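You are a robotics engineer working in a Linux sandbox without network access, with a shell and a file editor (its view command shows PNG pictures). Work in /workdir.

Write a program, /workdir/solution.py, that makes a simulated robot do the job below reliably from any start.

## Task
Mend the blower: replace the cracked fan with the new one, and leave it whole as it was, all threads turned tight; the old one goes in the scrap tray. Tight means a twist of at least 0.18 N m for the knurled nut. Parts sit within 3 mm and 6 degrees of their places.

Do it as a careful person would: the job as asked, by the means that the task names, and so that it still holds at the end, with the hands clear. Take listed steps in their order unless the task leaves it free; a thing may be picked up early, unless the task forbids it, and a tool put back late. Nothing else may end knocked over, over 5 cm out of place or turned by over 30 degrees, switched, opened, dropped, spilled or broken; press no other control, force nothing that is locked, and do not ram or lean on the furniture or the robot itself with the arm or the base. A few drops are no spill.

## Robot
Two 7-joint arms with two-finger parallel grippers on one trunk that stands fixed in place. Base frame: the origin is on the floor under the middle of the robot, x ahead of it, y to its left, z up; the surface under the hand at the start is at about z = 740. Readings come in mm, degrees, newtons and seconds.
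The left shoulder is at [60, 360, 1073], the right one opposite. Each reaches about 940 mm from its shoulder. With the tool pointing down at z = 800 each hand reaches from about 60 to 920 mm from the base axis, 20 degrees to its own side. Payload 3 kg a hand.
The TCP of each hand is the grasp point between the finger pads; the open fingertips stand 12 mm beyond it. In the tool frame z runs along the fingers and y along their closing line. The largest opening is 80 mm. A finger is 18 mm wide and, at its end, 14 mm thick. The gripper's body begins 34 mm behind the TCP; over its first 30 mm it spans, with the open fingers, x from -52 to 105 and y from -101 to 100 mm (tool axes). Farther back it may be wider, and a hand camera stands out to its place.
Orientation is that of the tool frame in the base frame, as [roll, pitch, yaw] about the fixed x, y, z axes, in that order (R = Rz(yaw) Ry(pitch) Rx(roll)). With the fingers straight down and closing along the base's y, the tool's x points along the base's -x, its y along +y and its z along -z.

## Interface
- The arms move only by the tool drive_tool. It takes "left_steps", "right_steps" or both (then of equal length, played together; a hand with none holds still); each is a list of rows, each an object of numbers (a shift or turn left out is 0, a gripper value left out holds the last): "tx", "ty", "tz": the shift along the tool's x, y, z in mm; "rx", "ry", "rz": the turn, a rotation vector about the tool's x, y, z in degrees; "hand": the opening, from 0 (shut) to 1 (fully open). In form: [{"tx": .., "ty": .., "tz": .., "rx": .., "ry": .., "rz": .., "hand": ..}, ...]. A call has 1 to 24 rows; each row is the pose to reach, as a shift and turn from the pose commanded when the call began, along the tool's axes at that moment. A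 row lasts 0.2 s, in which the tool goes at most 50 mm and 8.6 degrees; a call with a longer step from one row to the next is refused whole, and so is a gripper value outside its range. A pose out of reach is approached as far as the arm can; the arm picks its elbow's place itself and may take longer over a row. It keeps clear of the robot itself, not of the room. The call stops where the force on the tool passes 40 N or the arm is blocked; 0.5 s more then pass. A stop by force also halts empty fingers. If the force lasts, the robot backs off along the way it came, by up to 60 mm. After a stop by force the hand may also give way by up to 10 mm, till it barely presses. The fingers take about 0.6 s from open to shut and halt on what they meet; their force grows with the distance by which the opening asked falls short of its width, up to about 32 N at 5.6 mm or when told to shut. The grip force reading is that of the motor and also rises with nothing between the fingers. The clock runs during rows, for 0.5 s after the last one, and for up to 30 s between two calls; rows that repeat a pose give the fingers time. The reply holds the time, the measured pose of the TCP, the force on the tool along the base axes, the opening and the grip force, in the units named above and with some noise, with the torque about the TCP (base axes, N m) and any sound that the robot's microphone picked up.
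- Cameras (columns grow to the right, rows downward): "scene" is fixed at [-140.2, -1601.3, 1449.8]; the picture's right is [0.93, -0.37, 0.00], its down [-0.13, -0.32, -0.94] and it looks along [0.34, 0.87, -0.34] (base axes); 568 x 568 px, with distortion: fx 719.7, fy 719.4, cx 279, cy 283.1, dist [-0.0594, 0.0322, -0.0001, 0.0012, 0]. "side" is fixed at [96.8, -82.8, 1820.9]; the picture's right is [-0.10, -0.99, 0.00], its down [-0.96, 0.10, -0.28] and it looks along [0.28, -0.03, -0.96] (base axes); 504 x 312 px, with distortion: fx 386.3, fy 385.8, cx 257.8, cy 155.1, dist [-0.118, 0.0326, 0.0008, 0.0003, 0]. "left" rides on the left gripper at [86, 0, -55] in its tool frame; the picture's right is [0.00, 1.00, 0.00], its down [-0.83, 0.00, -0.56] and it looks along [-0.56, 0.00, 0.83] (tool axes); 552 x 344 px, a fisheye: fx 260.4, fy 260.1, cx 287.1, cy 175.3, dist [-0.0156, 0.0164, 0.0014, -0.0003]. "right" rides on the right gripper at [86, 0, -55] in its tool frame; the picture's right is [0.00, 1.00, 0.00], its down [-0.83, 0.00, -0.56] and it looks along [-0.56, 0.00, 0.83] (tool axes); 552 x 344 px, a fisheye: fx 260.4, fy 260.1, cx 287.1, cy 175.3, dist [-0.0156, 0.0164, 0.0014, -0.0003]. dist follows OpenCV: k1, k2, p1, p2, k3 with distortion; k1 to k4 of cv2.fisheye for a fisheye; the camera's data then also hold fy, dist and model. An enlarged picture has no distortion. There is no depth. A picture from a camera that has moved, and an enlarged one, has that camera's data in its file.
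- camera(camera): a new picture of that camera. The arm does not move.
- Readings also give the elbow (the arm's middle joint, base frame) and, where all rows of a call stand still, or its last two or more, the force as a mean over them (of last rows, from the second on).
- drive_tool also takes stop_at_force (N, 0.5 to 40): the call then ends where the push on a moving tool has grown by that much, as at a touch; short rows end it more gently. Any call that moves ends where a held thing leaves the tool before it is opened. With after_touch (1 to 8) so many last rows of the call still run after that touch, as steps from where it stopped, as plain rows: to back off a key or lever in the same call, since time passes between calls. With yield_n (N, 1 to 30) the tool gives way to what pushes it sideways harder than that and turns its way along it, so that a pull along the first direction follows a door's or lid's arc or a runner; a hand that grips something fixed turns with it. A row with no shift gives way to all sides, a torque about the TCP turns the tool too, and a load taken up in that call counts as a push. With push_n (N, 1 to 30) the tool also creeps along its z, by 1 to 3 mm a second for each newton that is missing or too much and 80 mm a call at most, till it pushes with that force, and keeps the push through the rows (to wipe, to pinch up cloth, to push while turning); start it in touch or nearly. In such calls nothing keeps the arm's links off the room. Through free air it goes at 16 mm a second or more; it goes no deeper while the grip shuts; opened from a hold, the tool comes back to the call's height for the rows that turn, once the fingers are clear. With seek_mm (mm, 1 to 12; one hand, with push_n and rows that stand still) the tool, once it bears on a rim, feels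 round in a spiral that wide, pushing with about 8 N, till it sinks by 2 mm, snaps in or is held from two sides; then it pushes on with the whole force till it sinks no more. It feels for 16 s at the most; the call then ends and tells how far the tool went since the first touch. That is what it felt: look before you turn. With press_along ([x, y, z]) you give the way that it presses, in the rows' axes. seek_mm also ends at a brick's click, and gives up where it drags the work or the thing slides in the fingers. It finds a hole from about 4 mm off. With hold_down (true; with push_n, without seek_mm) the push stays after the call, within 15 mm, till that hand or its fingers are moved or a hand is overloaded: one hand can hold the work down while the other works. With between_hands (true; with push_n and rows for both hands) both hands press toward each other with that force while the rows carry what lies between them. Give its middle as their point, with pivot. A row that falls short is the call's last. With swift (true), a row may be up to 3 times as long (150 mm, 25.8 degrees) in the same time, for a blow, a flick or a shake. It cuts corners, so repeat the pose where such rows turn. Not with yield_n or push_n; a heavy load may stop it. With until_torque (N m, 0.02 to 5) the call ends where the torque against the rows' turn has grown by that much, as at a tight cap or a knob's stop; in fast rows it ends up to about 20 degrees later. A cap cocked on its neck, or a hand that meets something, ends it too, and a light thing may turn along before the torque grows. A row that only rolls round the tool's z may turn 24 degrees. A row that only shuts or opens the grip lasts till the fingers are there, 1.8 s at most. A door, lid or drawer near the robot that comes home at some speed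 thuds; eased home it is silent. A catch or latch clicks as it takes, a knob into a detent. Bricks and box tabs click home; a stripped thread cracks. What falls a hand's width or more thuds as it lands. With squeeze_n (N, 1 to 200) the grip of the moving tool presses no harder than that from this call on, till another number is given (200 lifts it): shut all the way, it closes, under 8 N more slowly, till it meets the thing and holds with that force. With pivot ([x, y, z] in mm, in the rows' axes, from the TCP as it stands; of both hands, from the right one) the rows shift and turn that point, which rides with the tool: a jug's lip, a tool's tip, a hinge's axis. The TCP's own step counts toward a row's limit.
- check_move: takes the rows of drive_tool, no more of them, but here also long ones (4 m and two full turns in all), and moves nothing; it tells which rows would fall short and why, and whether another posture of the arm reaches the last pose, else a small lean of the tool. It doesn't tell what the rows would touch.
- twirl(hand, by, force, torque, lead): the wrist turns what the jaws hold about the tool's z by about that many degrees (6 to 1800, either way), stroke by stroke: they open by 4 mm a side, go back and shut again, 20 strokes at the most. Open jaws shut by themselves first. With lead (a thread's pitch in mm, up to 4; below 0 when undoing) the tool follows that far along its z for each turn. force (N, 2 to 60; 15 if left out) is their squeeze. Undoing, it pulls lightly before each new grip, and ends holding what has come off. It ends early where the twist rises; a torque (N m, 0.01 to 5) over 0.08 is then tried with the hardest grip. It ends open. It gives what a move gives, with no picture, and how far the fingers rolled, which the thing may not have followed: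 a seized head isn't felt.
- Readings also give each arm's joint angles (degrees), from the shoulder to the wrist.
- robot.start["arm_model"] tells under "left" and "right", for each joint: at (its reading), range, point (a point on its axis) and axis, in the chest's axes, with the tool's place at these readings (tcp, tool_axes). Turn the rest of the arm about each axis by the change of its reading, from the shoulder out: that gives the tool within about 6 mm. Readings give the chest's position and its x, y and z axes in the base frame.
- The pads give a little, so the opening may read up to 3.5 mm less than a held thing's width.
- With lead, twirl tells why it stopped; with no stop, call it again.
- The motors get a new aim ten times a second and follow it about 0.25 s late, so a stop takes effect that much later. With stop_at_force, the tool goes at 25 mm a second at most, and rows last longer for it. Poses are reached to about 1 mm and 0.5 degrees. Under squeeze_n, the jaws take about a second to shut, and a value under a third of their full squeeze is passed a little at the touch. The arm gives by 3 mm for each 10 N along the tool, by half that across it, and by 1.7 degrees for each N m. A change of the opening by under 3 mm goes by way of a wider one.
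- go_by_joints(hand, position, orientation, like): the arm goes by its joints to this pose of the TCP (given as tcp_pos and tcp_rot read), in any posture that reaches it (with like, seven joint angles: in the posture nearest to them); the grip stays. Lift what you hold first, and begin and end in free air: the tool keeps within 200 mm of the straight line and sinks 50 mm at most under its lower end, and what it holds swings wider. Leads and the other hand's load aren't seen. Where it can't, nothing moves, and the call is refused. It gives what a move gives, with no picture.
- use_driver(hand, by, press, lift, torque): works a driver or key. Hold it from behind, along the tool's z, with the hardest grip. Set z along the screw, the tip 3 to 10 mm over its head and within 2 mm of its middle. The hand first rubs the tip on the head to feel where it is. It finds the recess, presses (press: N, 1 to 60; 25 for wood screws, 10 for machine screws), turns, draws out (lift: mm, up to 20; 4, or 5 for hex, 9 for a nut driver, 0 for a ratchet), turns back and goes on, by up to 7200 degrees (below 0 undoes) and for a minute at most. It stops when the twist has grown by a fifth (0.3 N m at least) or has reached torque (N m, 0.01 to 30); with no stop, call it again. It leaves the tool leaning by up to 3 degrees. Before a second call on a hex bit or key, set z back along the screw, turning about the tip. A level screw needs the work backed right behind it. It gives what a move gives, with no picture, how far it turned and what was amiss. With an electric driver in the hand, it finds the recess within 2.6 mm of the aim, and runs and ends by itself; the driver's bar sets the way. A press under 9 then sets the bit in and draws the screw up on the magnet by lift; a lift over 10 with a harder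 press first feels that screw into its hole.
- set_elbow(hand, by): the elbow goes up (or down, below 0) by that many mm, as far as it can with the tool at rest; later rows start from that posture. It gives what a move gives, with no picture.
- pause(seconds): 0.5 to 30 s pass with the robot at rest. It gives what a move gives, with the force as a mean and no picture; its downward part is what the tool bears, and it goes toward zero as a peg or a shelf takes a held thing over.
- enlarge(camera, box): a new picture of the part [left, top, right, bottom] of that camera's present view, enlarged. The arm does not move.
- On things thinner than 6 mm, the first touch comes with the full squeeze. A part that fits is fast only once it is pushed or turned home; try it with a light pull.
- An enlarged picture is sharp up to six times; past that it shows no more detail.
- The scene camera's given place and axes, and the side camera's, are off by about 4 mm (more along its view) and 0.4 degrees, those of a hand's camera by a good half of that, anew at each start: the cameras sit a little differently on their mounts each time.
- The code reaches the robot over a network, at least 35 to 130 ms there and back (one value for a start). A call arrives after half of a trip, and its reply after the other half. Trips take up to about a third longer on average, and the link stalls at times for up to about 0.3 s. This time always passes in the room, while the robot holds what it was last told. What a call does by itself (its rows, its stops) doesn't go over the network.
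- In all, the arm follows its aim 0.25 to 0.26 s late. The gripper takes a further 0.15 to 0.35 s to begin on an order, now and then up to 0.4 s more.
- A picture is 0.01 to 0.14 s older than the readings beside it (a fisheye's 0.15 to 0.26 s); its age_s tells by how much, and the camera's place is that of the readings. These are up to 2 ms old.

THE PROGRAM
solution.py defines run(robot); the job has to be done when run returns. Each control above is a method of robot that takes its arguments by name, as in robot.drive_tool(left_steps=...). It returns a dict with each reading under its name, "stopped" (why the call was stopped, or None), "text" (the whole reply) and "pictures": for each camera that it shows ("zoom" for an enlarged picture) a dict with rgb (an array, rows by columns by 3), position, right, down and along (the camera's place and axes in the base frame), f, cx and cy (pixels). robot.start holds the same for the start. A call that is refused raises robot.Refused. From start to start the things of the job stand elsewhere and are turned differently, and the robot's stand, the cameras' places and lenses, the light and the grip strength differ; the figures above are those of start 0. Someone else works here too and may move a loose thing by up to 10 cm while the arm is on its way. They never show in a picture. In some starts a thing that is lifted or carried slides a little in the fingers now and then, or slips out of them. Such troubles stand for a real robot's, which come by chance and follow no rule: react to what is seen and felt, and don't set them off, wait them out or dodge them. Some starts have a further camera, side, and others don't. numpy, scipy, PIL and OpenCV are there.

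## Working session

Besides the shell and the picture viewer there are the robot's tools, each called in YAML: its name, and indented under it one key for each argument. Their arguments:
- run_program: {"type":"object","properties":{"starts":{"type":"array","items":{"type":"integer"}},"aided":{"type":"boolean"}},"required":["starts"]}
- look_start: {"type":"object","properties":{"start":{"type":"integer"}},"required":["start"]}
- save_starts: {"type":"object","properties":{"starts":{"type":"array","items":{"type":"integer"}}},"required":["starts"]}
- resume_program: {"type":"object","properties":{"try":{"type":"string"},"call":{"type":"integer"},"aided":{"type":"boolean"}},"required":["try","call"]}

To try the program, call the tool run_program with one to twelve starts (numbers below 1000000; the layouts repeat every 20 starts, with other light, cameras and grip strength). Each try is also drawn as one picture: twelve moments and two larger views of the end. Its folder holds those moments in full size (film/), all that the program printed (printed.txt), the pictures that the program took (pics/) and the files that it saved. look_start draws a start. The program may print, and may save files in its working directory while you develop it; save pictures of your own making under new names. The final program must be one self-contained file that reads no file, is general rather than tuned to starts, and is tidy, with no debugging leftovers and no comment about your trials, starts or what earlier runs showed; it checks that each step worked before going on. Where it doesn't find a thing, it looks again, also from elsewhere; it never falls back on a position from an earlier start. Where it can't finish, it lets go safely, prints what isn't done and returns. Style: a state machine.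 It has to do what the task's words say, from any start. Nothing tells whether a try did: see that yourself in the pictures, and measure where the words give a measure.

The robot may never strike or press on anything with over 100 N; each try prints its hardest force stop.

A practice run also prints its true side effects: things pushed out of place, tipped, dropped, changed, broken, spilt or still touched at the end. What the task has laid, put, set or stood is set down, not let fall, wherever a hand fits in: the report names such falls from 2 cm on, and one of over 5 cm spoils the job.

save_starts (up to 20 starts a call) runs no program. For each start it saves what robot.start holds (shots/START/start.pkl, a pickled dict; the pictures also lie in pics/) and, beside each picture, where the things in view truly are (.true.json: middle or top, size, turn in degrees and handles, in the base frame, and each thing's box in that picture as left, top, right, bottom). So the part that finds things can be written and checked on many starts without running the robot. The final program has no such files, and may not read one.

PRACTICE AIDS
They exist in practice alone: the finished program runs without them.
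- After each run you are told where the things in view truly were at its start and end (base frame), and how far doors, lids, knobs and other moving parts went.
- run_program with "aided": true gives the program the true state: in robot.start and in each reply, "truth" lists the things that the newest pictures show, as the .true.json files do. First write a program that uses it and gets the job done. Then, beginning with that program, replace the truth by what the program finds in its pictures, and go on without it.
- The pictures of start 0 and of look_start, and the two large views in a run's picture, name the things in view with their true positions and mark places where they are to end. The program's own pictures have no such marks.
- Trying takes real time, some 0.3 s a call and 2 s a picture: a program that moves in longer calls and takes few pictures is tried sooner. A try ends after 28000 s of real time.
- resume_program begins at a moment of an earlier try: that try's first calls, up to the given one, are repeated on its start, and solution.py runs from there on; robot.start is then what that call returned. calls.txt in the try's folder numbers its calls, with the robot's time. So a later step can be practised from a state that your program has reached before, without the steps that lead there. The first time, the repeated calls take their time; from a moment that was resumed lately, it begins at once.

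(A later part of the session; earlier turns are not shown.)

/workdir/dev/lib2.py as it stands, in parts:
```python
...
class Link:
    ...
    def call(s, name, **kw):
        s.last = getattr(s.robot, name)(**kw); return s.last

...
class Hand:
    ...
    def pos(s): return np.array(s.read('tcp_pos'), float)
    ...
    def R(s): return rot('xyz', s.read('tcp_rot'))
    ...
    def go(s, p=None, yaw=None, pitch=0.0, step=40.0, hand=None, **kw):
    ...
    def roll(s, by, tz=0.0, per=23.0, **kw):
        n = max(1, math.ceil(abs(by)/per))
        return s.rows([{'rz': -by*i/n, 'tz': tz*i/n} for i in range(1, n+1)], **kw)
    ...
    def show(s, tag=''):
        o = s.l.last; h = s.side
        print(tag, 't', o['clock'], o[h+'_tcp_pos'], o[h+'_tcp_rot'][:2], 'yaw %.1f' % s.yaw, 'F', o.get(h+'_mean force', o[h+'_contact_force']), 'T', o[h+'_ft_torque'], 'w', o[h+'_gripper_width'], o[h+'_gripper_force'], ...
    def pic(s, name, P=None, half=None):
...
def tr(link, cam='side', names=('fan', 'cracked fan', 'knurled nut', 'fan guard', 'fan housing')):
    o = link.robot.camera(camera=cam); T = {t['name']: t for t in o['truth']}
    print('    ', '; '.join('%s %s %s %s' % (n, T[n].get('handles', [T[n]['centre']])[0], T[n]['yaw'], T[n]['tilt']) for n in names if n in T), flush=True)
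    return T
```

```bash
cd /workdir/runs/011_start0; cut -c1-330 printed.txt; tail -3 calls.txt
```

```text
start t 416.0 [416.2, -17.1, 846.7] [-179.8, 0.4] yaw 234.5 F [0.0, -0.53, 0.22] T [0.01, 0.02, -0.01] w 28.3 31.8 [350.0, -60.0] || 
 t 417.5 [416.5, -18.4, 846.3] [-180.0, 0.3] yaw 144.4 F [0.0, -1.3, 2.6] T [0.1, 0.03, -0.02] w 28.3 31.7 [260.0, -150.0] || 
seat t 420.8 [416.0, -18.8, 846.2] [180.0, 0.2] yaw 93.8 F [-0.9, 2.0, 0.3] T [0.01, 0.01, -0.09] w 28.3 32.0 [210.0, -200.0] || stopped in row 14 (right hand): the torque grew by the amount asked; the commanded pose is now the measured one
     knurled nut [416.0, -18.0, 839.0] 56.0 0; fan [416.0, -18.0, 825.0] -92.0 0; fan housing [416.0, -18.0, 796.0] -90.0 0
yaw 91.1 [0.08, 0.02, 0.03, 0.04] mean 0.043  [-0.26, 0.04, 0.16]
yaw 88.4 [0.1, 0.01, 0.04, -0.01] mean 0.035  [-0.15, 0.02, 0.25]
     knurled nut [416.0, -18.0, 839.0] 51.0 0; fan [416.0, -18.0, 825.0] -92.0 0; fan housing [416.0, -18.0, 796.0] -90.0 0
yaw 85.3 [0.14, 0.13, 0.03, 0.0] mean 0.075  [-1.67, -3.5, 1.08]
yaw 82.4 [0.18, 0.11, 0.08, 0.09] mean 0.115  [-1.63, -3.48, 1.0]
     knurled nut [416.0, -18.0, 839.0] 46.0 0; fan [416.0, -18.0, 825.0] -93.0 0; fan housing [416.0, -18.0, 796.0] -90.0 0
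yaw 79.4 [0.22, 0.21, 0.03, -0.09] mean 0.092  [-0.33, 0.0, 0.8]
yaw 76.5 [0.27, 0.2, 0.01, 0.02] mean 0.125  [-0.32, 0.39, 0.87]
     knurled nut [416.0, -18.0, 839.0] 40.0 0; fan [416.0, -18.0, 825.0] -93.0 0; fan housing [416.0, -18.0, 796.0] -91.0 0
yaw 73.4 [0.34, 0.28, 0.28, 0.15] mean 0.263  [0.06, -0.01, 0.42]
yaw 70.5 [0.19, 0.27, 0.2, 0.06] mean 0.180  [0.04, 0.06, -3.16]
     knurled nut [416.0, -18.0, 839.0] 36.0 0; fan [417.0, -18.0, 825.0] -93.0 0; fan housing [416.0, -18.0, 796.0] -91.0 0
yaw 67.4 [0.28, 0.33, 0.19, 0.03] mean 0.208  [0.57, 0.56, 0.04]
yaw 64.7 [0.21, 0.3, 0.3, 0.06] mean 0.218  [-0.25, 0.3, 0.05]
     knurled nut [416.0, -19.0, 839.0] 30.0 0; fan [416.0, -19.0, 825.0] -97.0 0; fan housing [416.0, -19.0, 796.0] -95.0 0
yaw 61.7 [0.38, 0.23, 0.23, 0.17] mean 0.253  [-0.58, 0.73, -0.46]
yaw 58.7 [0.43, 0.23, 0.2, 0.36] mean 0.305  [-0.32, -0.12, -0.16]
     knurled nut [416.0, -19.0, 839.0] 28.0 0; fan [416.0, -19.0, 825.0] -99.0 0; fan housing [416.0, -19.0, 796.0] -97.0 0
yaw 55.4 [0.38, 0.37, 0.36, 0.24] mean 0.337  [-0.11, 0.33, -0.07]
yaw 52.6 [0.31, 0.29, 0.23, 0.06] mean 0.222  [-0.02, 0.2, -0.15]
     knurled nut [416.0, -19.0, 839.0] 27.0 0; fan [416.0, -19.0, 825.0] -99.0 0; fan housing [416.0, -19.0, 796.0] -97.0 0
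yaw 49.2 [0.29, 0.29, 0.19, 0.06] mean 0.208  [-0.42, -0.32, -0.13]
yaw 46.1 [0.25, 0.01, 0.1, 0.08] mean 0.110  [0.26, -2.19, -0.06]
     knurled nut [416.0, -19.0, 839.0] 27.0 0; fan [416.0, -19.0, 825.0] -99.0 0; fan housing [416.0, -19.0, 796.0] -97.0 0
yaw 43.3 [0.02, 0.13, 0.05, -0.08] mean 0.030  [0.16, -0.03, 2.72]
yaw 40.1 [0.17, 0.07, 0.01, 0.04] mean 0.072  [-0.17, -0.81, 2.7]
     knurled nut [416.0, -19.0, 839.0] 27.0 0; fan [416.0, -19.0, 825.0] -99.0 0; fan housing [416.0, -19.0, 796.0] -97.0 0
yaw 37.2 [0.12, -0.05, -0.03, -0.01] mean 0.007  [0.46, 0.31, 2.44]
yaw 34.0 [-0.01, -0.21, 0.0, -0.09] mean -0.077  [-0.49, 0.42, 2.88]
     knurled nut [416.0, -19.0, 839.0] 27.0 0; fan [416.0, -19.0, 825.0] -99.0 0; fan housing [416.0, -19.0, 796.0] -97.0 0
yaw 31.0 [-0.08, -0.14, -0.17, -0.28] mean -0.168  [0.15, -0.12, 3.15]
yaw 28.1 [0.11, -0.05, -0.22, -0.03] mean -0.048  [0.42, -0.55, 3.13]
     knurled nut [416.0, -19.0, 839.0] 27.0 0; fan [416.0, -19.0, 825.0] -99.0 0; fan housing [416.0, -19.0, 796.0] -97.0 0
yaw 30.6 [-0.45, -0.26, -0.27] mean -0.327 
yaw 33.8 [-0.34, -0.03, -0.29] mean -0.220 
     knurled nut [416.0, -19.0, 839.0] 33.0 0; fan [416.0, -19.0, 825.0] -99.0 0; fan housing [416.0, -19.0, 796.0] -97.0 0
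yaw 36.9 [-0.19, -0.13, 0.04] mean -0.093 
yaw 39.9 [-0.18, -0.05, -0.06] mean -0.097 
     knurled nut [416.0, -18.0, 839.0] 39.0 0; fan [416.0, -18.0, 825.0] -99.0 0; fan housing [416.0, -18.0, 796.0] -96.0 0
yaw 42.9 [-0.08, -0.07, -0.07] mean -0.073 
yaw 45.8 [-0.08, 0.01, -0.07] mean -0.047 
     knurled nut [416.0, -18.0, 839.0] 45.0 0; fan [416.0, -18.0, 825.0] -98.0 0; fan housing [416.0, -18.0, 796.0] -96.0 0
yaw 48.9 [-0.01, -0.07, 0.01] mean -0.023 
yaw 52.0 [-0.03, 0.03, 0.05] mean 0.017 
     knurled nut [416.0, -18.0, 839.0] 51.0 0; fan [416.0, -18.0, 825.0] -98.0 0; fan housing [416.0, -18.0, 796.0] -96.0 0
yaw 55.2 [-0.04, 0.02, 0.04] mean 0.007 
yaw 58.0 [0.01, -0.01, 0.04] mean 0.013 
     knurled nut [416.0, -18.0, 839.0] 57.0 0; fan [416.0, -18.0, 825.0] -98.0 0; fan housing [416.0, -18.0, 796.0] -96.0 0
yaw 61.1 [0.0, -0.01, 0.02] mean 0.003 
yaw 64.2 [-0.04, 0.01, -0.02] mean -0.017 
     knurled nut [416.0, -18.0, 839.0] 64.0 0; fan [416.0, -18.0, 825.0] -98.0 0; fan housing [416.0, -18.0, 796.0] -96.0 0
yaw 67.1 [0.01, 0.04, 0.0] mean 0.017 
yaw 70.1 [0.01, -0.04, -0.03] mean -0.020 
     knurled nut [416.0, -18.0, 839.0] 70.0 0; fan [416.0, -18.0, 825.0] -98.0 0; fan housing [416.0, -18.0, 796.0] -96.0 0
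twirl t 565.1 [415.3, -18.5, 845.0] [-180.0, -0.2] yaw 93.5 F [0.14, 0.2, -0.05] T [0.0, 0.0, 0.0] w 44.7 0.0  || fingers rolled: 31.0 | strokes: 2 | stopped: the twist at the wrist rose to the torque asked for
     knurled nut [416.0, -18.0, 839.0] 34.0 0; fan [416.0, -18.0, 825.0] -98.0 0; fan housing [416.0, -18.0, 796.0] -96.0 0
485 551.2 s camera
486 565.1 s twirl
487 565.1 s camera
```

```bash
cd /workdir; cat > dev/e10.py <<'EOF'
def run(robot):
    l = Link(robot); R = Hand(l, 'right'); L = Hand(l, 'left')
    print(list(robot.start['pictures']))
    T = {t['name']: t for t in robot.start['truth']}
    for h in (L, R):
        h.go([h.pos[0], h.pos[1], 1130], 0); h.go([480, 300*h.sign, 1180], 0, 22); h.show('survey')
    for h in (L, R):
        o = l.call('camera', camera=h.side); pickle.dump(o, open('survey_'+h.side+'.pkl', 'wb'))
        T.update({t['name']: t for t in o['truth']})
    pickle.dump(T, open('truth.pkl', 'wb'))
    H = np.array(T['fan guard']['centre'])*[1, 1, 0]; F = np.array(T['fan']['handles'][0])*[1, 1, 0]
    L.go([450, 450, 1100], 0)
    R.go(H+Z*1060, 0); R.go(H+Z*940, 0); R.pic('g0', H+Z*856, 165); R.show()
    R.roll(180); R.pic('g1', H+Z*856, 165); R.show(); R.roll(-180)
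    R.go(H+Z*1060, 0); R.go([450, -450, 1100], 0)
    L.go(F+Z*1060, 0); L.go(F+Z*860, 0); L.pic('f0', F+Z*770, [150, 45]); L.show(); tr(l, 'left')
EOF
cat dev/lib2.py dev/e10.py > solution.py
```

```text
(no output)
```

run_program:
  starts: [21,22,23,24,25,26,27,28,29,30,34,35]
  aided: true

```text
start 21: the program crashed; ended at 5 s after 6 calls; force stops 0; side effects: none; picture: runs/012_start21/film.png
truly, at the start (base frame, mm): fan housing middle [445.0, 58.0, 796.0], turned -61.0 degrees; fan middle [509.0, 408.0, 758.0], turned 29.0 degrees; knurled nut middle [445.0, 58.0, 839.0], turned -61.0 degrees; fan guard middle [445.0, 58.0, 858.0], turned -61.0 degrees; cracked fan middle [442.0, 54.0, 814.0], turned -61.0 degrees; scrap top [466.0, -334.0, 744.0], turned -119.0 degrees; leaflet middle [797.0, -60.0, 873.0], turned -96.0 degrees; scrap tray middle [466.0, -334.0, 755.0], turned -119.0 degrees
truly, at the end (base frame, mm): fan housing middle [445.0, 58.0, 796.0], turned -61.0 degrees; fan middle [509.0, 408.0, 758.0], turned 29.0 degrees; knurled nut middle [445.0, 58.0, 839.0], turned -61.0 degrees; fan guard middle [445.0, 58.0, 858.0], turned -61.0 degrees; cracked fan middle [442.0, 54.0, 814.0], turned -61.0 degrees; scrap top [466.0, -334.0, 744.0], turned -119.0 degrees; scrap tray middle [466.0, -334.0, 755.0], turned -119.0 degrees
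['scene', 'right', 'left', 'side']
survey t 2.1 [480.4, 300.0, 1178.4] [-179.7, -21.7] yaw 0.1 F [0.4, 0.8, 0.3] T [-0.03, 0.0, 0.0] w 80.2 0.1 [220.0, -110.0] || 
survey t 4.4 [479.2, -298.1, 1181.8] [179.7, -21.6] yaw 0.1 F [-0.1, -0.4, 0.3] T [0.01, 0.02, 0.03] w 80.1 0.0 [110.0, -220.0] || 
Traceback (most recent call last):
  File "solution.py", line 112, in run
    L.go([450, 450, 1100], 0)
    ~~~~^^^^^^^^^^^^^^^^^^^^^
  File "solution.py", line 42, in go
    p0, y0, t0 = s.pos, s.yaw, s.pitch
                 ^^^^^
  File "solution.py", line 29, in pos
    def pos(s): return np.array(s.read('tcp_pos'), float)
                                ~~~~~~^^^^^^^^^^^
  File "solution.py", line 27, in read
    def read(s, k): return s.l.last[s.side+'_'+k]
                           ~~~~~~~~^^^^^^^^^^^^^^
KeyError: 'left_tcp_pos'

start 22: the program crashed; ended at 6 s after 6 calls; force stops 0; side effects: none; picture: runs/012_start22/film.png
truly, at the start (base frame, mm): fan housing middle [433.0, 16.0, 796.0], turned -44.0 degrees; fan middle [531.0, 382.0, 758.0], turned 10.0 degrees; knurled nut middle [433.0, 16.0, 839.0], turned -44.0 degrees; fan guard middle [433.0, 16.0, 858.0], turned -44.0 degrees; cracked fan middle [432.0, 11.0, 814.0], turned -44.0 degrees; scrap top [456.0, -294.0, 744.0], turned -90.0 degrees; leaflet middle [733.0, 23.0, 873.0], turned -83.0 degrees; scrap tray middle [456.0, -294.0, 755.0], turned -90.0 degrees
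truly, at the end (base frame, mm): fan housing middle [433.0, 16.0, 796.0], turned -44.0 degrees; fan middle [531.0, 382.0, 758.0], turned 10.0 degrees; knurled nut middle [433.0, 16.0, 839.0], turned -44.0 degrees; fan guard middle [433.0, 16.0, 858.0], turned -44.0 degrees; cracked fan middle [432.0, 11.0, 814.0], turned -44.0 degrees; scrap top [456.0, -294.0, 744.0], turned -90.0 degrees; scrap tray middle [456.0, -294.0, 755.0], turned -90.0 degrees
['scene', 'right', 'left', 'side']
survey t 2.5 [477.9, 299.0, 1180.4] [-179.6, -21.7] yaw 0.2 F [-0.2, -0.8, 0.1] T [0.02, 0.0, -0.04] w 79.8 0.0 [220.0, -110.0] || 
survey t 5.2 [479.5, -299.4, 1177.5] [-180.0, -21.8] yaw 0.1 F [-0.1, -0.5, -0.3] T [-0.04, 0.02, 0.0] w 80.0 0.0 [110.0, -220.0] || 
Traceback (most recent call last):
  File "solution.py", line 112, in run
    L.go([450, 450, 1100], 0)
    ~~~~^^^^^^^^^^^^^^^^^^^^^
  File "solution.py", line 42, in go
    p0, y0, t0 = s.pos, s.yaw, s.pitch
                 ^^^^^
  File "solution.py", line 29, in pos
    def pos(s): return np.array(s.read('tcp_pos'), float)
                                ~~~~~~^^^^^^^^^^^
  File "solution.py", line 27, in read
    def read(s, k): return s.l.last[s.side+'_'+k]
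                           ~~~~~~~~^^^^^^^^^^^^^^
KeyError: 'left_tcp_pos'

start 23: the program crashed; ended at 6 s after 6 calls; force stops 0; side effects: none; picture: runs/012_start23/film.png
truly, at the start (base frame, mm): fan housing middle [635.0, -44.0, 796.0], turned -66.0 degrees; fan middle [691.0, 288.0, 758.0], turned 170.0 degrees; knurled nut middle [635.0, -44.0, 839.0], turned -66.0 degrees; fan guard middle [635.0, -44.0, 858.0], turned -66.0 degrees; cracked fan middle [632.0, -48.0, 814.0], turned -66.0 degrees; scrap top [503.0, -382.0, 744.0], turned -93.0 degrees; scrap tray middle [503.0, -382.0, 755.0], turned -93.0 degrees
truly, at the end (base frame, mm): fan housing middle [635.0, -44.0, 796.0], turned -66.0 degrees; fan middle [691.0, 288.0, 758.0], turned 170.0 degrees; knurled nut middle [635.0, -44.0, 839.0], turned -66.0 degrees; fan guard middle [635.0, -44.0, 858.0], turned -66.0 degrees; cracked fan middle [632.0, -48.0, 814.0], turned -66.0 degrees; scrap top [503.0, -382.0, 744.0], turned -93.0 degrees; scrap tray middle [503.0, -382.0, 755.0], turned -93.0 degrees
['scene', 'right', 'left', 'side']
survey t 3.0 [480.1, 301.1, 1178.6] [-179.9, -22.0] yaw 0.1 F [-0.3, 0.7, 0.6] T [0.01, -0.01, -0.01] w 80.2 0.2 [220.0, -110.0] || 
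survey t 5.5 [481.6, -300.9, 1179.2] [179.9, -21.7] yaw 0.1 F [-0.3, 0.0, 1.4] T [0.01, -0.02, 0.01] w 80.1 0.0 [110.0, -220.0] || 
Traceback (most recent call last):
  File "solution.py", line 112, in run
    L.go([450, 450, 1100], 0)
    ~~~~^^^^^^^^^^^^^^^^^^^^^
  File "solution.py", line 42, in go
    p0, y0, t0 = s.pos, s.yaw, s.pitch
                 ^^^^^
  File "solution.py", line 29, in pos
    def pos(s): return np.array(s.read('tcp_pos'), float)
                                ~~~~~~^^^^^^^^^^^
  File "solution.py", line 27, in read
    def read(s, k): return s.l.last[s.side+'_'+k]
                           ~~~~~~~~^^^^^^^^^^^^^^
KeyError: 'left_tcp_pos'

start 24: the program crashed; ended at 5 s after 6 calls; force stops 0; side effects: none; picture: runs/012_start24/film.png
truly, at the start (base frame, mm): fan housing middle [520.0, 113.0, 796.0], turned -67.0 degrees; fan middle [438.0, 379.0, 758.0], turned -21.0 degrees; knurled nut middle [520.0, 113.0, 839.0], turned -67.0 degrees; fan guard middle [520.0, 113.0, 858.0], turned -67.0 degrees; cracked fan middle [516.0, 109.0, 814.0], turned -67.0 degrees; scrap top [443.0, -267.0, 744.0], turned -105.0 degrees; leaflet middle [790.0, -59.0, 873.0], turned -89.0 degrees; scrap tray middle [443.0, -267.0, 755.0], turned -105.0 degrees
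truly, at the end (base frame, mm): fan housing middle [520.0, 113.0, 796.0], turned -67.0 degrees; fan middle [438.0, 379.0, 758.0], turned -21.0 degrees; knurled nut middle [520.0, 113.0, 839.0], turned -67.0 degrees; fan guard middle [520.0, 113.0, 858.0], turned -67.0 degrees; cracked fan middle [516.0, 109.0, 814.0], turned -67.0 degrees; scrap top [443.0, -267.0, 744.0], turned -105.0 degrees; scrap tray middle [443.0, -267.0, 755.0], turned -105.0 degrees
['scene', 'right', 'left', 'side']
survey t 2.1 [479.0, 301.7, 1179.5] [179.8, -21.7] yaw 0.1 F [-1.1, 0.7, 0.4] T [-0.03, -0.04, 0.02] w 79.9 0.0 [220.0, -110.0] || 
survey t 4.9 [483.1, -299.8, 1181.3] [179.7, -21.8] yaw 0.2 F [0.0, 0.3, 0.7] T [0.04, -0.01, 0.0] w 79.7 0.1 [110.0, -220.0] || 
Traceback (most recent call last):
  File "solution.py", line 112, in run
    L.go([450, 450, 1100], 0)
    ~~~~^^^^^^^^^^^^^^^^^^^^^
  File "solution.py", line 42, in go
    p0, y0, t0 = s.pos, s.yaw, s.pitch
                 ^^^^^
  File "solution.py", line 29, in pos
    def pos(s): return np.array(s.read('tcp_pos'), float)
                                ~~~~~~^^^^^^^^^^^
  File "solution.py", line 27, in read
    def read(s, k): return s.l.last[s.side+'_'+k]
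                           ~~~~~~~~^^^^^^^^^^^^^^
KeyError: 'left_tcp_pos'

start 25: the program crashed; ended at 5 s after 6 calls; force stops 0; side effects: none; picture: runs/012_start25/film.png
truly, at the start (base frame, mm): fan housing middle [443.0, -81.0, 796.0], turned -141.0 degrees; fan middle [606.0, 186.0, 758.0], turned -96.0 degrees; knurled nut middle [443.0, -81.0, 839.0], turned -141.0 degrees; fan guard middle [443.0, -81.0, 858.0], turned -141.0 degrees; cracked fan middle [439.0, -79.0, 814.0], turned -141.0 degrees; scrap top [478.0, -397.0, 744.0], turned -123.0 degrees; scrap tray middle [478.0, -397.0, 755.0], turned -123.0 degrees; leaflet middle [769.0, -158.0, 873.0], turned -91.0 degrees
truly, at the end (base frame, mm): fan housing middle [443.0, -81.0, 796.0], turned -141.0 degrees; fan middle [606.0, 186.0, 758.0], turned -96.0 degrees; knurled nut middle [443.0, -81.0, 839.0], turned -141.0 degrees; fan guard middle [443.0, -81.0, 858.0], turned -141.0 degrees; cracked fan middle [439.0, -79.0, 814.0], turned -141.0 degrees; scrap top [478.0, -397.0, 744.0], turned -123.0 degrees; scrap tray middle [478.0, -397.0, 755.0], turned -123.0 degrees
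['scene', 'right', 'left', 'side']
survey t 3.0 [481.6, 299.0, 1179.5] [-179.9, -22.0] yaw -0.1 F [0.1, 0.1, -0.8] T [-0.02, 0.02, 0.0] w 80.0 0.1 [220.0, -110.0] || 
survey t 5.1 [480.0, -300.0, 1180.5] [-179.8, -21.9] yaw -0.1 F [-0.3, -0.4, -0.1] T [0.01, 0.0, -0.03] w 80.1 0.1 [110.0, -210.0] || 
Traceback (most recent call last):
  File "solution.py", line 112, in run
    L.go([450, 450, 1100], 0)
    ~~~~^^^^^^^^^^^^^^^^^^^^^
  File "solution.py", line 42, in go
    p0, y0, t0 = s.pos, s.yaw, s.pitch
                 ^^^^^
  File "solution.py", line 29, in pos
    def pos(s): return np.array(s.read('tcp_pos'), float)
                                ~~~~~~^^^^^^^^^^^
  File "solution.py", line 27, in read
    def read(s, k): return s.l.last[s.side+'_'+k]
                           ~~~~~~~~^^^^^^^^^^^^^^
KeyError: 'left_tcp_pos'

start 26: the program crashed; ended at 6 s after 6 calls; force stops 0; side effects: none; picture: runs/012_start26/film.png
truly, at the start (base frame, mm): fan housing middle [441.0, -133.0, 796.0], turned -93.0 degrees; fan middle [453.0, 202.0, 758.0], turned -10.0 degrees; knurled nut middle [441.0, -133.0, 839.0], turned -93.0 degrees; fan guard middle [441.0, -133.0, 858.0], turned -93.0 degrees; cracked fan middle [436.0, -135.0, 814.0], turned -93.0 degrees; scrap top [437.0, -418.0, 744.0], turned -75.0 degrees; scrap tray middle [437.0, -418.0, 755.0], turned -75.0 degrees; leaflet middle [776.0, -195.0, 873.0], turned -100.0 degrees
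truly, at the end (base frame, mm): fan housing middle [441.0, -133.0, 796.0], turned -93.0 degrees; fan middle [453.0, 202.0, 758.0], turned -10.0 degrees; knurled nut middle [441.0, -133.0, 839.0], turned -93.0 degrees; fan guard middle [441.0, -133.0, 858.0], turned -93.0 degrees; cracked fan middle [436.0, -135.0, 814.0], turned -93.0 degrees; scrap top [437.0, -418.0, 744.0], turned -75.0 degrees
['scene', 'right', 'left', 'side']
survey t 3.3 [480.7, 300.3, 1181.2] [-179.8, -21.7] yaw -0.0 F [0.6, 0.0, 0.1] T [0.0, 0.0, -0.02] w 80.0 0.0 [220.0, -110.0] || 
survey t 5.4 [478.7, -299.3, 1181.6] [-179.8, -21.8] yaw 0.2 F [-0.6, -0.9, -0.4] T [0.04, -0.03, -0.05] w 79.7 0.1 [110.0, -210.0] || 
Traceback (most recent call last):
  File "solution.py", line 112, in run
    L.go([450, 450, 1100], 0)
    ~~~~^^^^^^^^^^^^^^^^^^^^^
  File "solution.py", line 42, in go
    p0, y0, t0 = s.pos, s.yaw, s.pitch
                 ^^^^^
  File "solution.py", line 29, in pos
    def pos(s): return np.array(s.read('tcp_pos'), float)
                                ~~~~~~^^^^^^^^^^^
  File "solution.py", line 27, in read
    def read(s, k): return s.l.last[s.side+'_'+k]
                           ~~~~~~~~^^^^^^^^^^^^^^
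KeyError: 'left_tcp_pos'

start 27: the program crashed; ended at 5 s after 6 calls; force stops 0; side effects: none; picture: runs/012_start27/film.png
truly, at the start (base frame, mm): fan housing middle [519.0, -190.0, 796.0], turned -73.0 degrees; fan middle [491.0, 80.0, 758.0], turned 165.0 degrees; knurled nut middle [519.0, -190.0, 839.0], turned -73.0 degrees; fan guard middle [519.0, -190.0, 858.0], turned -73.0 degrees; cracked fan middle [515.0, -194.0, 814.0], turned -73.0 degrees; scrap top [534.0, -455.0, 744.0], turned -93.0 degrees; scrap tray middle [534.0, -455.0, 755.0], turned -93.0 degrees
truly, at the end (base frame, mm): fan housing middle [519.0, -190.0, 796.0], turned -73.0 degrees; fan middle [491.0, 80.0, 758.0], turned 165.0 degrees; knurled nut middle [519.0, -190.0, 839.0], turned -73.0 degrees; fan guard middle [519.0, -190.0, 858.0], turned -73.0 degrees; cracked fan middle [515.0, -194.0, 814.0], turned -73.0 degrees; scrap top [534.0, -455.0, 744.0], turned -93.0 degrees
['scene', 'right', 'left', 'side']
survey t 3.3 [478.5, 301.2, 1183.0] [-179.8, -22.1] yaw -0.0 F [-0.2, -0.1, -0.1] T [0.0, 0.01, 0.01] w 79.7 0.0 [220.0, -110.0] || 
survey t 5.2 [480.5, -300.5, 1182.0] [180.0, -21.7] yaw -0.1 F [-0.8, 0.4, -0.4] T [-0.02, -0.01, 0.03] w 80.0 0.1 [110.0, -220.0] || 
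Traceback (most recent call last):
  File "solution.py", line 112, in run
    L.go([450, 450, 1100], 0)
    ~~~~^^^^^^^^^^^^^^^^^^^^^
  File "solution.py", line 42, in go
    p0, y0, t0 = s.pos, s.yaw, s.pitch
                 ^^^^^
  File "solution.py", line 29, in pos
    def pos(s): return np.array(s.read('tcp_pos'), float)
                                ~~~~~~^^^^^^^^^^^
  File "solution.py", line 27, in read
    def read(s, k): return s.l.last[s.side+'_'+k]
                           ~~~~~~~~^^^^^^^^^^^^^^
KeyError: 'left_tcp_pos'

start 28: the program crashed; ended at 5 s after 6 calls; force stops 0; side effects: none; picture: runs/012_start28/film.png
truly, at the start (base frame, mm): fan housing middle [544.0, 31.0, 796.0], turned -93.0 degrees; fan middle [685.0, 448.0, 758.0], turned -124.0 degrees; knurled nut middle [544.0, 31.0, 839.0], turned -93.0 degrees; fan guard middle [544.0, 31.0, 858.0], turned -93.0 degrees; cracked fan middle [539.0, 29.0, 814.0], turned -93.0 degrees; scrap top [621.0, -260.0, 744.0], turned -82.0 degrees; scrap tray middle [621.0, -260.0, 755.0], turned -82.0 degrees
truly, at the end (base frame, mm): fan housing middle [544.0, 31.0, 796.0], turned -93.0 degrees; fan middle [685.0, 448.0, 758.0], turned -124.0 degrees; knurled nut middle [544.0, 31.0, 839.0], turned -93.0 degrees; fan guard middle [544.0, 31.0, 858.0], turned -93.0 degrees; cracked fan middle [539.0, 29.0, 814.0], turned -93.0 degrees; scrap top [621.0, -260.0, 744.0], turned -82.0 degrees
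['scene', 'right', 'left', 'side']
survey t 2.2 [480.5, 300.8, 1182.6] [179.9, -22.0] yaw 0.2 F [0.2, 0.0, -1.1] T [0.02, 0.05, -0.03] w 80.1 0.2 [220.0, -110.0] || 
survey t 4.5 [480.8, -298.5, 1181.1] [179.8, -22.0] yaw 0.1 F [-1.1, -0.7, -0.1] T [-0.02, 0.02, 0.01] w 79.9 0.1 [110.0, -220.0] || 
Traceback (most recent call last):
  File "solution.py", line 112, in run
    L.go([450, 450, 1100], 0)
    ~~~~^^^^^^^^^^^^^^^^^^^^^
  File "solution.py", line 42, in go
    p0, y0, t0 = s.pos, s.yaw, s.pitch
                 ^^^^^
  File "solution.py", line 29, in pos
    def pos(s): return np.array(s.read('tcp_pos'), float)
                                ~~~~~~^^^^^^^^^^^
  File "solution.py", line 27, in read
    def read(s, k): return s.l.last[s.side+'_'+k]
                           ~~~~~~~~^^^^^^^^^^^^^^
KeyError: 'left_tcp_pos'

start 29: the program crashed; ended at 5 s after 6 calls; force stops 0; side effects: none; picture: runs/012_start29/film.png
truly, at the start (base frame, mm): fan housing middle [411.0, -46.0, 796.0], turned -107.0 degrees; fan middle [461.0, 323.0, 758.0], turned -152.0 degrees; knurled nut middle [411.0, -46.0, 839.0], turned -107.0 degrees; fan guard middle [411.0, -46.0, 858.0], turned -107.0 degrees; cracked fan middle [406.0, -47.0, 814.0], turned -107.0 degrees; scrap top [398.0, -344.0, 744.0], turned -66.0 degrees; leaflet middle [715.0, -1.0, 873.0], turned -99.0 degrees; scrap tray middle [398.0, -344.0, 755.0], turned -66.0 degrees
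truly, at the end (base frame, mm): fan housing middle [411.0, -46.0, 796.0], turned -107.0 degrees; fan middle [461.0, 323.0, 758.0], turned -152.0 degrees; knurled nut middle [411.0, -46.0, 839.0], turned -107.0 degrees; fan guard middle [411.0, -46.0, 858.0], turned -107.0 degrees; cracked fan middle [406.0, -47.0, 814.0], turned -107.0 degrees; scrap top [398.0, -344.0, 744.0], turned -66.0 degrees; scrap tray middle [398.0, -344.0, 755.0], turned -66.0 degrees
['scene', 'right', 'left', 'side']
survey t 2.5 [480.8, 299.0, 1178.1] [-179.9, -21.8] yaw -0.2 F [-1.2, -0.1, 0.2] T [0.05, -0.04, -0.01] w 79.8 0.0 [220.0, -110.0] || 
survey t 4.6 [479.6, -299.7, 1181.8] [-179.8, -21.7] yaw -0.1 F [0.8, -0.3, 1.1] T [0.02, 0.02, 0.01] w 80.4 0.1 [110.0, -220.0] || 
Traceback (most recent call last):
  File "solution.py", line 112, in run
    L.go([450, 450, 1100], 0)
    ~~~~^^^^^^^^^^^^^^^^^^^^^
  File "solution.py", line 42, in go
    p0, y0, t0 = s.pos, s.yaw, s.pitch
                 ^^^^^
  File "solution.py", line 29, in pos
    def pos(s): return np.array(s.read('tcp_pos'), float)
                                ~~~~~~^^^^^^^^^^^
  File "solution.py", line 27, in read
    def read(s, k): return s.l.last[s.side+'_'+k]
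                           ~~~~~~~~^^^^^^^^^^^^^^
KeyError: 'left_tcp_pos'

start 30: the program crashed; ended at 7 s after 6 calls; force stops 0; side effects: none; picture: runs/012_start30/film.png
truly, at the start (base frame, mm): fan housing middle [412.0, -124.0, 796.0], turned -87.0 degrees; fan middle [521.0, 149.0, 758.0], turned 88.0 degrees; knurled nut middle [412.0, -124.0, 839.0], turned -87.0 degrees; fan guard middle [412.0, -124.0, 858.0], turned -87.0 degrees; cracked fan middle [408.0, -126.0, 814.0], turned -87.0 degrees; scrap top [410.0, -491.0, 744.0], turned -114.0 degrees; scrap tray middle [410.0, -491.0, 755.0], turned -114.0 degrees; leaflet middle [724.0, -255.0, 873.0], turned -103.0 degrees
truly, at the end (base frame, mm): fan housing middle [412.0, -124.0, 796.0], turned -87.0 degrees; fan middle [521.0, 149.0, 758.0], turned 88.0 degrees; knurled nut middle [412.0, -124.0, 839.0], turned -87.0 degrees; fan guard middle [412.0, -124.0, 858.0], turned -87.0 degrees; cracked fan middle [408.0, -126.0, 814.0], turned -87.0 degrees; scrap top [410.0, -491.0, 744.0], turned -114.0 degrees; leaflet middle [724.0, -255.0, 873.0], turned -103.0 degrees
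['scene', 'right', 'left', 'side']
survey t 4.2 [481.1, 300.5, 1181.7] [179.7, -21.9] yaw -0.0 F [0.9, 0.1, 0.6] T [-0.01, -0.03, 0.0] w 80.0 0.1 [220.0, -110.0] || 
survey t 7.0 [479.9, -299.3, 1180.6] [-179.9, -21.7] yaw -0.1 F [-0.8, 0.2, 0.2] T [0.03, -0.01, 0.01] w 80.0 0.0 [110.0, -210.0] || 
Traceback (most recent call last):
  File "solution.py", line 112, in run
    L.go([450, 450, 1100], 0)
    ~~~~^^^^^^^^^^^^^^^^^^^^^
  File "solution.py", line 42, in go
    p0, y0, t0 = s.pos, s.yaw, s.pitch
                 ^^^^^
  File "solution.py", line 29, in pos
    def pos(s): return np.array(s.read('tcp_pos'), float)
                                ~~~~~~^^^^^^^^^^^
  File "solution.py", line 27, in read
    def read(s, k): return s.l.last[s.side+'_'+k]
                           ~~~~~~~~^^^^^^^^^^^^^^
KeyError: 'left_tcp_pos'

start 34: the program crashed; ended at 5 s after 6 calls; force stops 0; side effects: none; picture: runs/012_start34/film.png
truly, at the start (base frame, mm): fan housing middle [494.0, 74.0, 796.0], turned -48.0 degrees; fan middle [589.0, 406.0, 758.0], turned -71.0 degrees; knurled nut middle [494.0, 74.0, 839.0], turned -48.0 degrees; fan guard middle [494.0, 74.0, 858.0], turned -48.0 degrees; cracked fan middle [492.0, 69.0, 814.0], turned -48.0 degrees; scrap top [651.0, -246.0, 744.0], turned -88.0 degrees; scrap tray middle [651.0, -246.0, 755.0], turned -88.0 degrees; leaflet middle [865.0, 172.0, 873.0], turned -88.0 degrees
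truly, at the end (base frame, mm): fan housing middle [494.0, 74.0, 796.0], turned -48.0 degrees; fan middle [589.0, 406.0, 758.0], turned -71.0 degrees; knurled nut middle [494.0, 74.0, 839.0], turned -48.0 degrees; fan guard middle [494.0, 74.0, 858.0], turned -48.0 degrees; cracked fan middle [492.0, 69.0, 814.0], turned -48.0 degrees; scrap top [651.0, -246.0, 744.0], turned -88.0 degrees
['scene', 'right', 'left', 'side']
survey t 2.3 [481.1, 298.6, 1177.6] [-179.8, -21.9] yaw -0.1 F [0.1, -0.6, 0.4] T [0.03, 0.02, 0.0] w 79.9 0.0 [220.0, -110.0] || 
survey t 4.7 [478.6, -299.4, 1179.5] [179.8, -22.0] yaw 0.1 F [-0.1, 0.2, -0.7] T [0.02, 0.08, -0.02] w 79.9 0.0 [110.0, -220.0] || 
Traceback (most recent call last):
  File "solution.py", line 112, in run
    L.go([450, 450, 1100], 0)
    ~~~~^^^^^^^^^^^^^^^^^^^^^
  File "solution.py", line 42, in go
    p0, y0, t0 = s.pos, s.yaw, s.pitch
                 ^^^^^
  File "solution.py", line 29, in pos
    def pos(s): return np.array(s.read('tcp_pos'), float)
                                ~~~~~~^^^^^^^^^^^
  File "solution.py", line 27, in read
    def read(s, k): return s.l.last[s.side+'_'+k]
                           ~~~~~~~~^^^^^^^^^^^^^^
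KeyError: 'left_tcp_pos'

start 35: the program crashed; ended at 6 s after 6 calls; force stops 0; side effects: none; picture: runs/012_start35/film.png
truly, at the start (base frame, mm): fan housing middle [458.0, -130.0, 796.0], turned -122.0 degrees; fan middle [649.0, 138.0, 758.0], turned -147.0 degrees; knurled nut middle [458.0, -130.0, 839.0], turned -122.0 degrees; fan guard middle [458.0, -130.0, 858.0], turned -122.0 degrees; cracked fan middle [453.0, -130.0, 814.0], turned -122.0 degrees; scrap top [499.0, -477.0, 744.0], turned -105.0 degrees; scrap tray middle [499.0, -477.0, 755.0], turned -105.0 degrees; leaflet middle [793.0, -241.0, 873.0], turned -101.0 degrees
truly, at the end (base frame, mm): fan housing middle [458.0, -130.0, 796.0], turned -122.0 degrees; fan middle [649.0, 138.0, 758.0], turned -147.0 degrees; knurled nut middle [458.0, -130.0, 839.0], turned -122.0 degrees; fan guard middle [458.0, -130.0, 858.0], turned -122.0 degrees; cracked fan middle [453.0, -130.0, 814.0], turned -122.0 degrees; scrap top [499.0, -477.0, 744.0], turned -105.0 degrees
['scene', 'right', 'left', 'side']
survey t 3.1 [477.2, 299.5, 1179.3] [-179.7, -21.9] yaw 0.1 F [-0.1, -0.1, -1.9] T [0.02, 0.01, 0.0] w 80.1 0.1 [220.0, -110.0] || 
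survey t 6.0 [481.2, -299.4, 1180.6] [179.8, -21.9] yaw 0.0 F [-0.2, 0.9, 0.6] T [0.0, -0.02, 0.01] w 80.1 0.0 [110.0, -210.0] || 
Traceback (most recent call last):
  File "solution.py", line 112, in run
    L.go([450, 450, 1100], 0)
    ~~~~^^^^^^^^^^^^^^^^^^^^^
  File "solution.py", line 42, in go
    p0, y0, t0 = s.pos, s.yaw, s.pitch
                 ^^^^^
  File "solution.py", line 29, in pos
    def pos(s): return np.array(s.read('tcp_pos'), float)
                                ~~~~~~^^^^^^^^^^^
  File "solution.py", line 27, in read
    def read(s, k): return s.l.last[s.side+'_'+k]
                           ~~~~~~~~^^^^^^^^^^^^^^
KeyError: 'left_tcp_pos'
```

```bash
cd /workdir/runs; ls -d 0*; for d in 01[2-9]* 02*; do echo $d; head -1 $d/printed.txt; tail -2 $d/printed.txt | cut -c1-200; done; python3 - <<'EOF'
import glob,pickle
from PIL import Image
ds=sorted(glob.glob('/workdir/runs/*/survey_left.pkl'))
W=Image.new('RGB',(552*4,344*6))
for k,f in enumerate(ds):
    for j,s in enumerate(('right','left')):
        o=pickle.load(open(f.replace('left',s),'rb'))
        W.paste(Image.fromarray(o['pictures'][s]['rgb']),(((k%2)*2+j)*552,(k//2)*344))
W.save('/workdir/pics/m.png')
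EOF
```

```text
002_start0
003_start0
004_start0
005_start0
006_start0
007_start0
008_start0
009_start0
010_start0
011_start0
012_start21
012_start22
012_start23
012_start24
012_start25
012_start26
012_start27
012_start28
012_start29
012_start30
012_start34
012_start35
012_start21
['scene', 'right', 'left', 'side']
                           ~~~~~~~~^^^^^^^^^^^^^^
KeyError: 'left_tcp_pos'
012_start22
['scene', 'right', 'left', 'side']
                           ~~~~~~~~^^^^^^^^^^^^^^
KeyError: 'left_tcp_pos'
012_start23
['scene', 'right', 'left', 'side']
                           ~~~~~~~~^^^^^^^^^^^^^^
KeyError: 'left_tcp_pos'
012_start24
['scene', 'right', 'left', 'side']
                           ~~~~~~~~^^^^^^^^^^^^^^
KeyError: 'left_tcp_pos'
012_start25
['scene', 'right', 'left', 'side']
                           ~~~~~~~~^^^^^^^^^^^^^^
KeyError: 'left_tcp_pos'
012_start26
['scene', 'right', 'left', 'side']
                           ~~~~~~~~^^^^^^^^^^^^^^
KeyError: 'left_tcp_pos'
012_start27
['scene', 'right', 'left', 'side']
                           ~~~~~~~~^^^^^^^^^^^^^^
KeyError: 'left_tcp_pos'
012_start28
['scene', 'right', 'left', 'side']
                           ~~~~~~~~^^^^^^^^^^^^^^
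KeyError: 'left_tcp_pos'
012_start29
['scene', 'right', 'left', 'side']
                           ~~~~~~~~^^^^^^^^^^^^^^
KeyError: 'left_tcp_pos'
012_start30
['scene', 'right', 'left', 'side']
                           ~~~~~~~~^^^^^^^^^^^^^^
KeyError: 'left_tcp_pos'
012_start34
['scene', 'right', 'left', 'side']
                           ~~~~~~~~^^^^^^^^^^^^^^
KeyError: 'left_tcp_pos'
012_start35
['scene', 'right', 'left', 'side']
                           ~~~~~~~~^^^^^^^^^^^^^^
KeyError: 'left_tcp_pos'
02*head: cannot open '02*/printed.txt' for reading: No such file or directory
tail: cannot open '02*/printed.txt' for reading: No such file or directory
```

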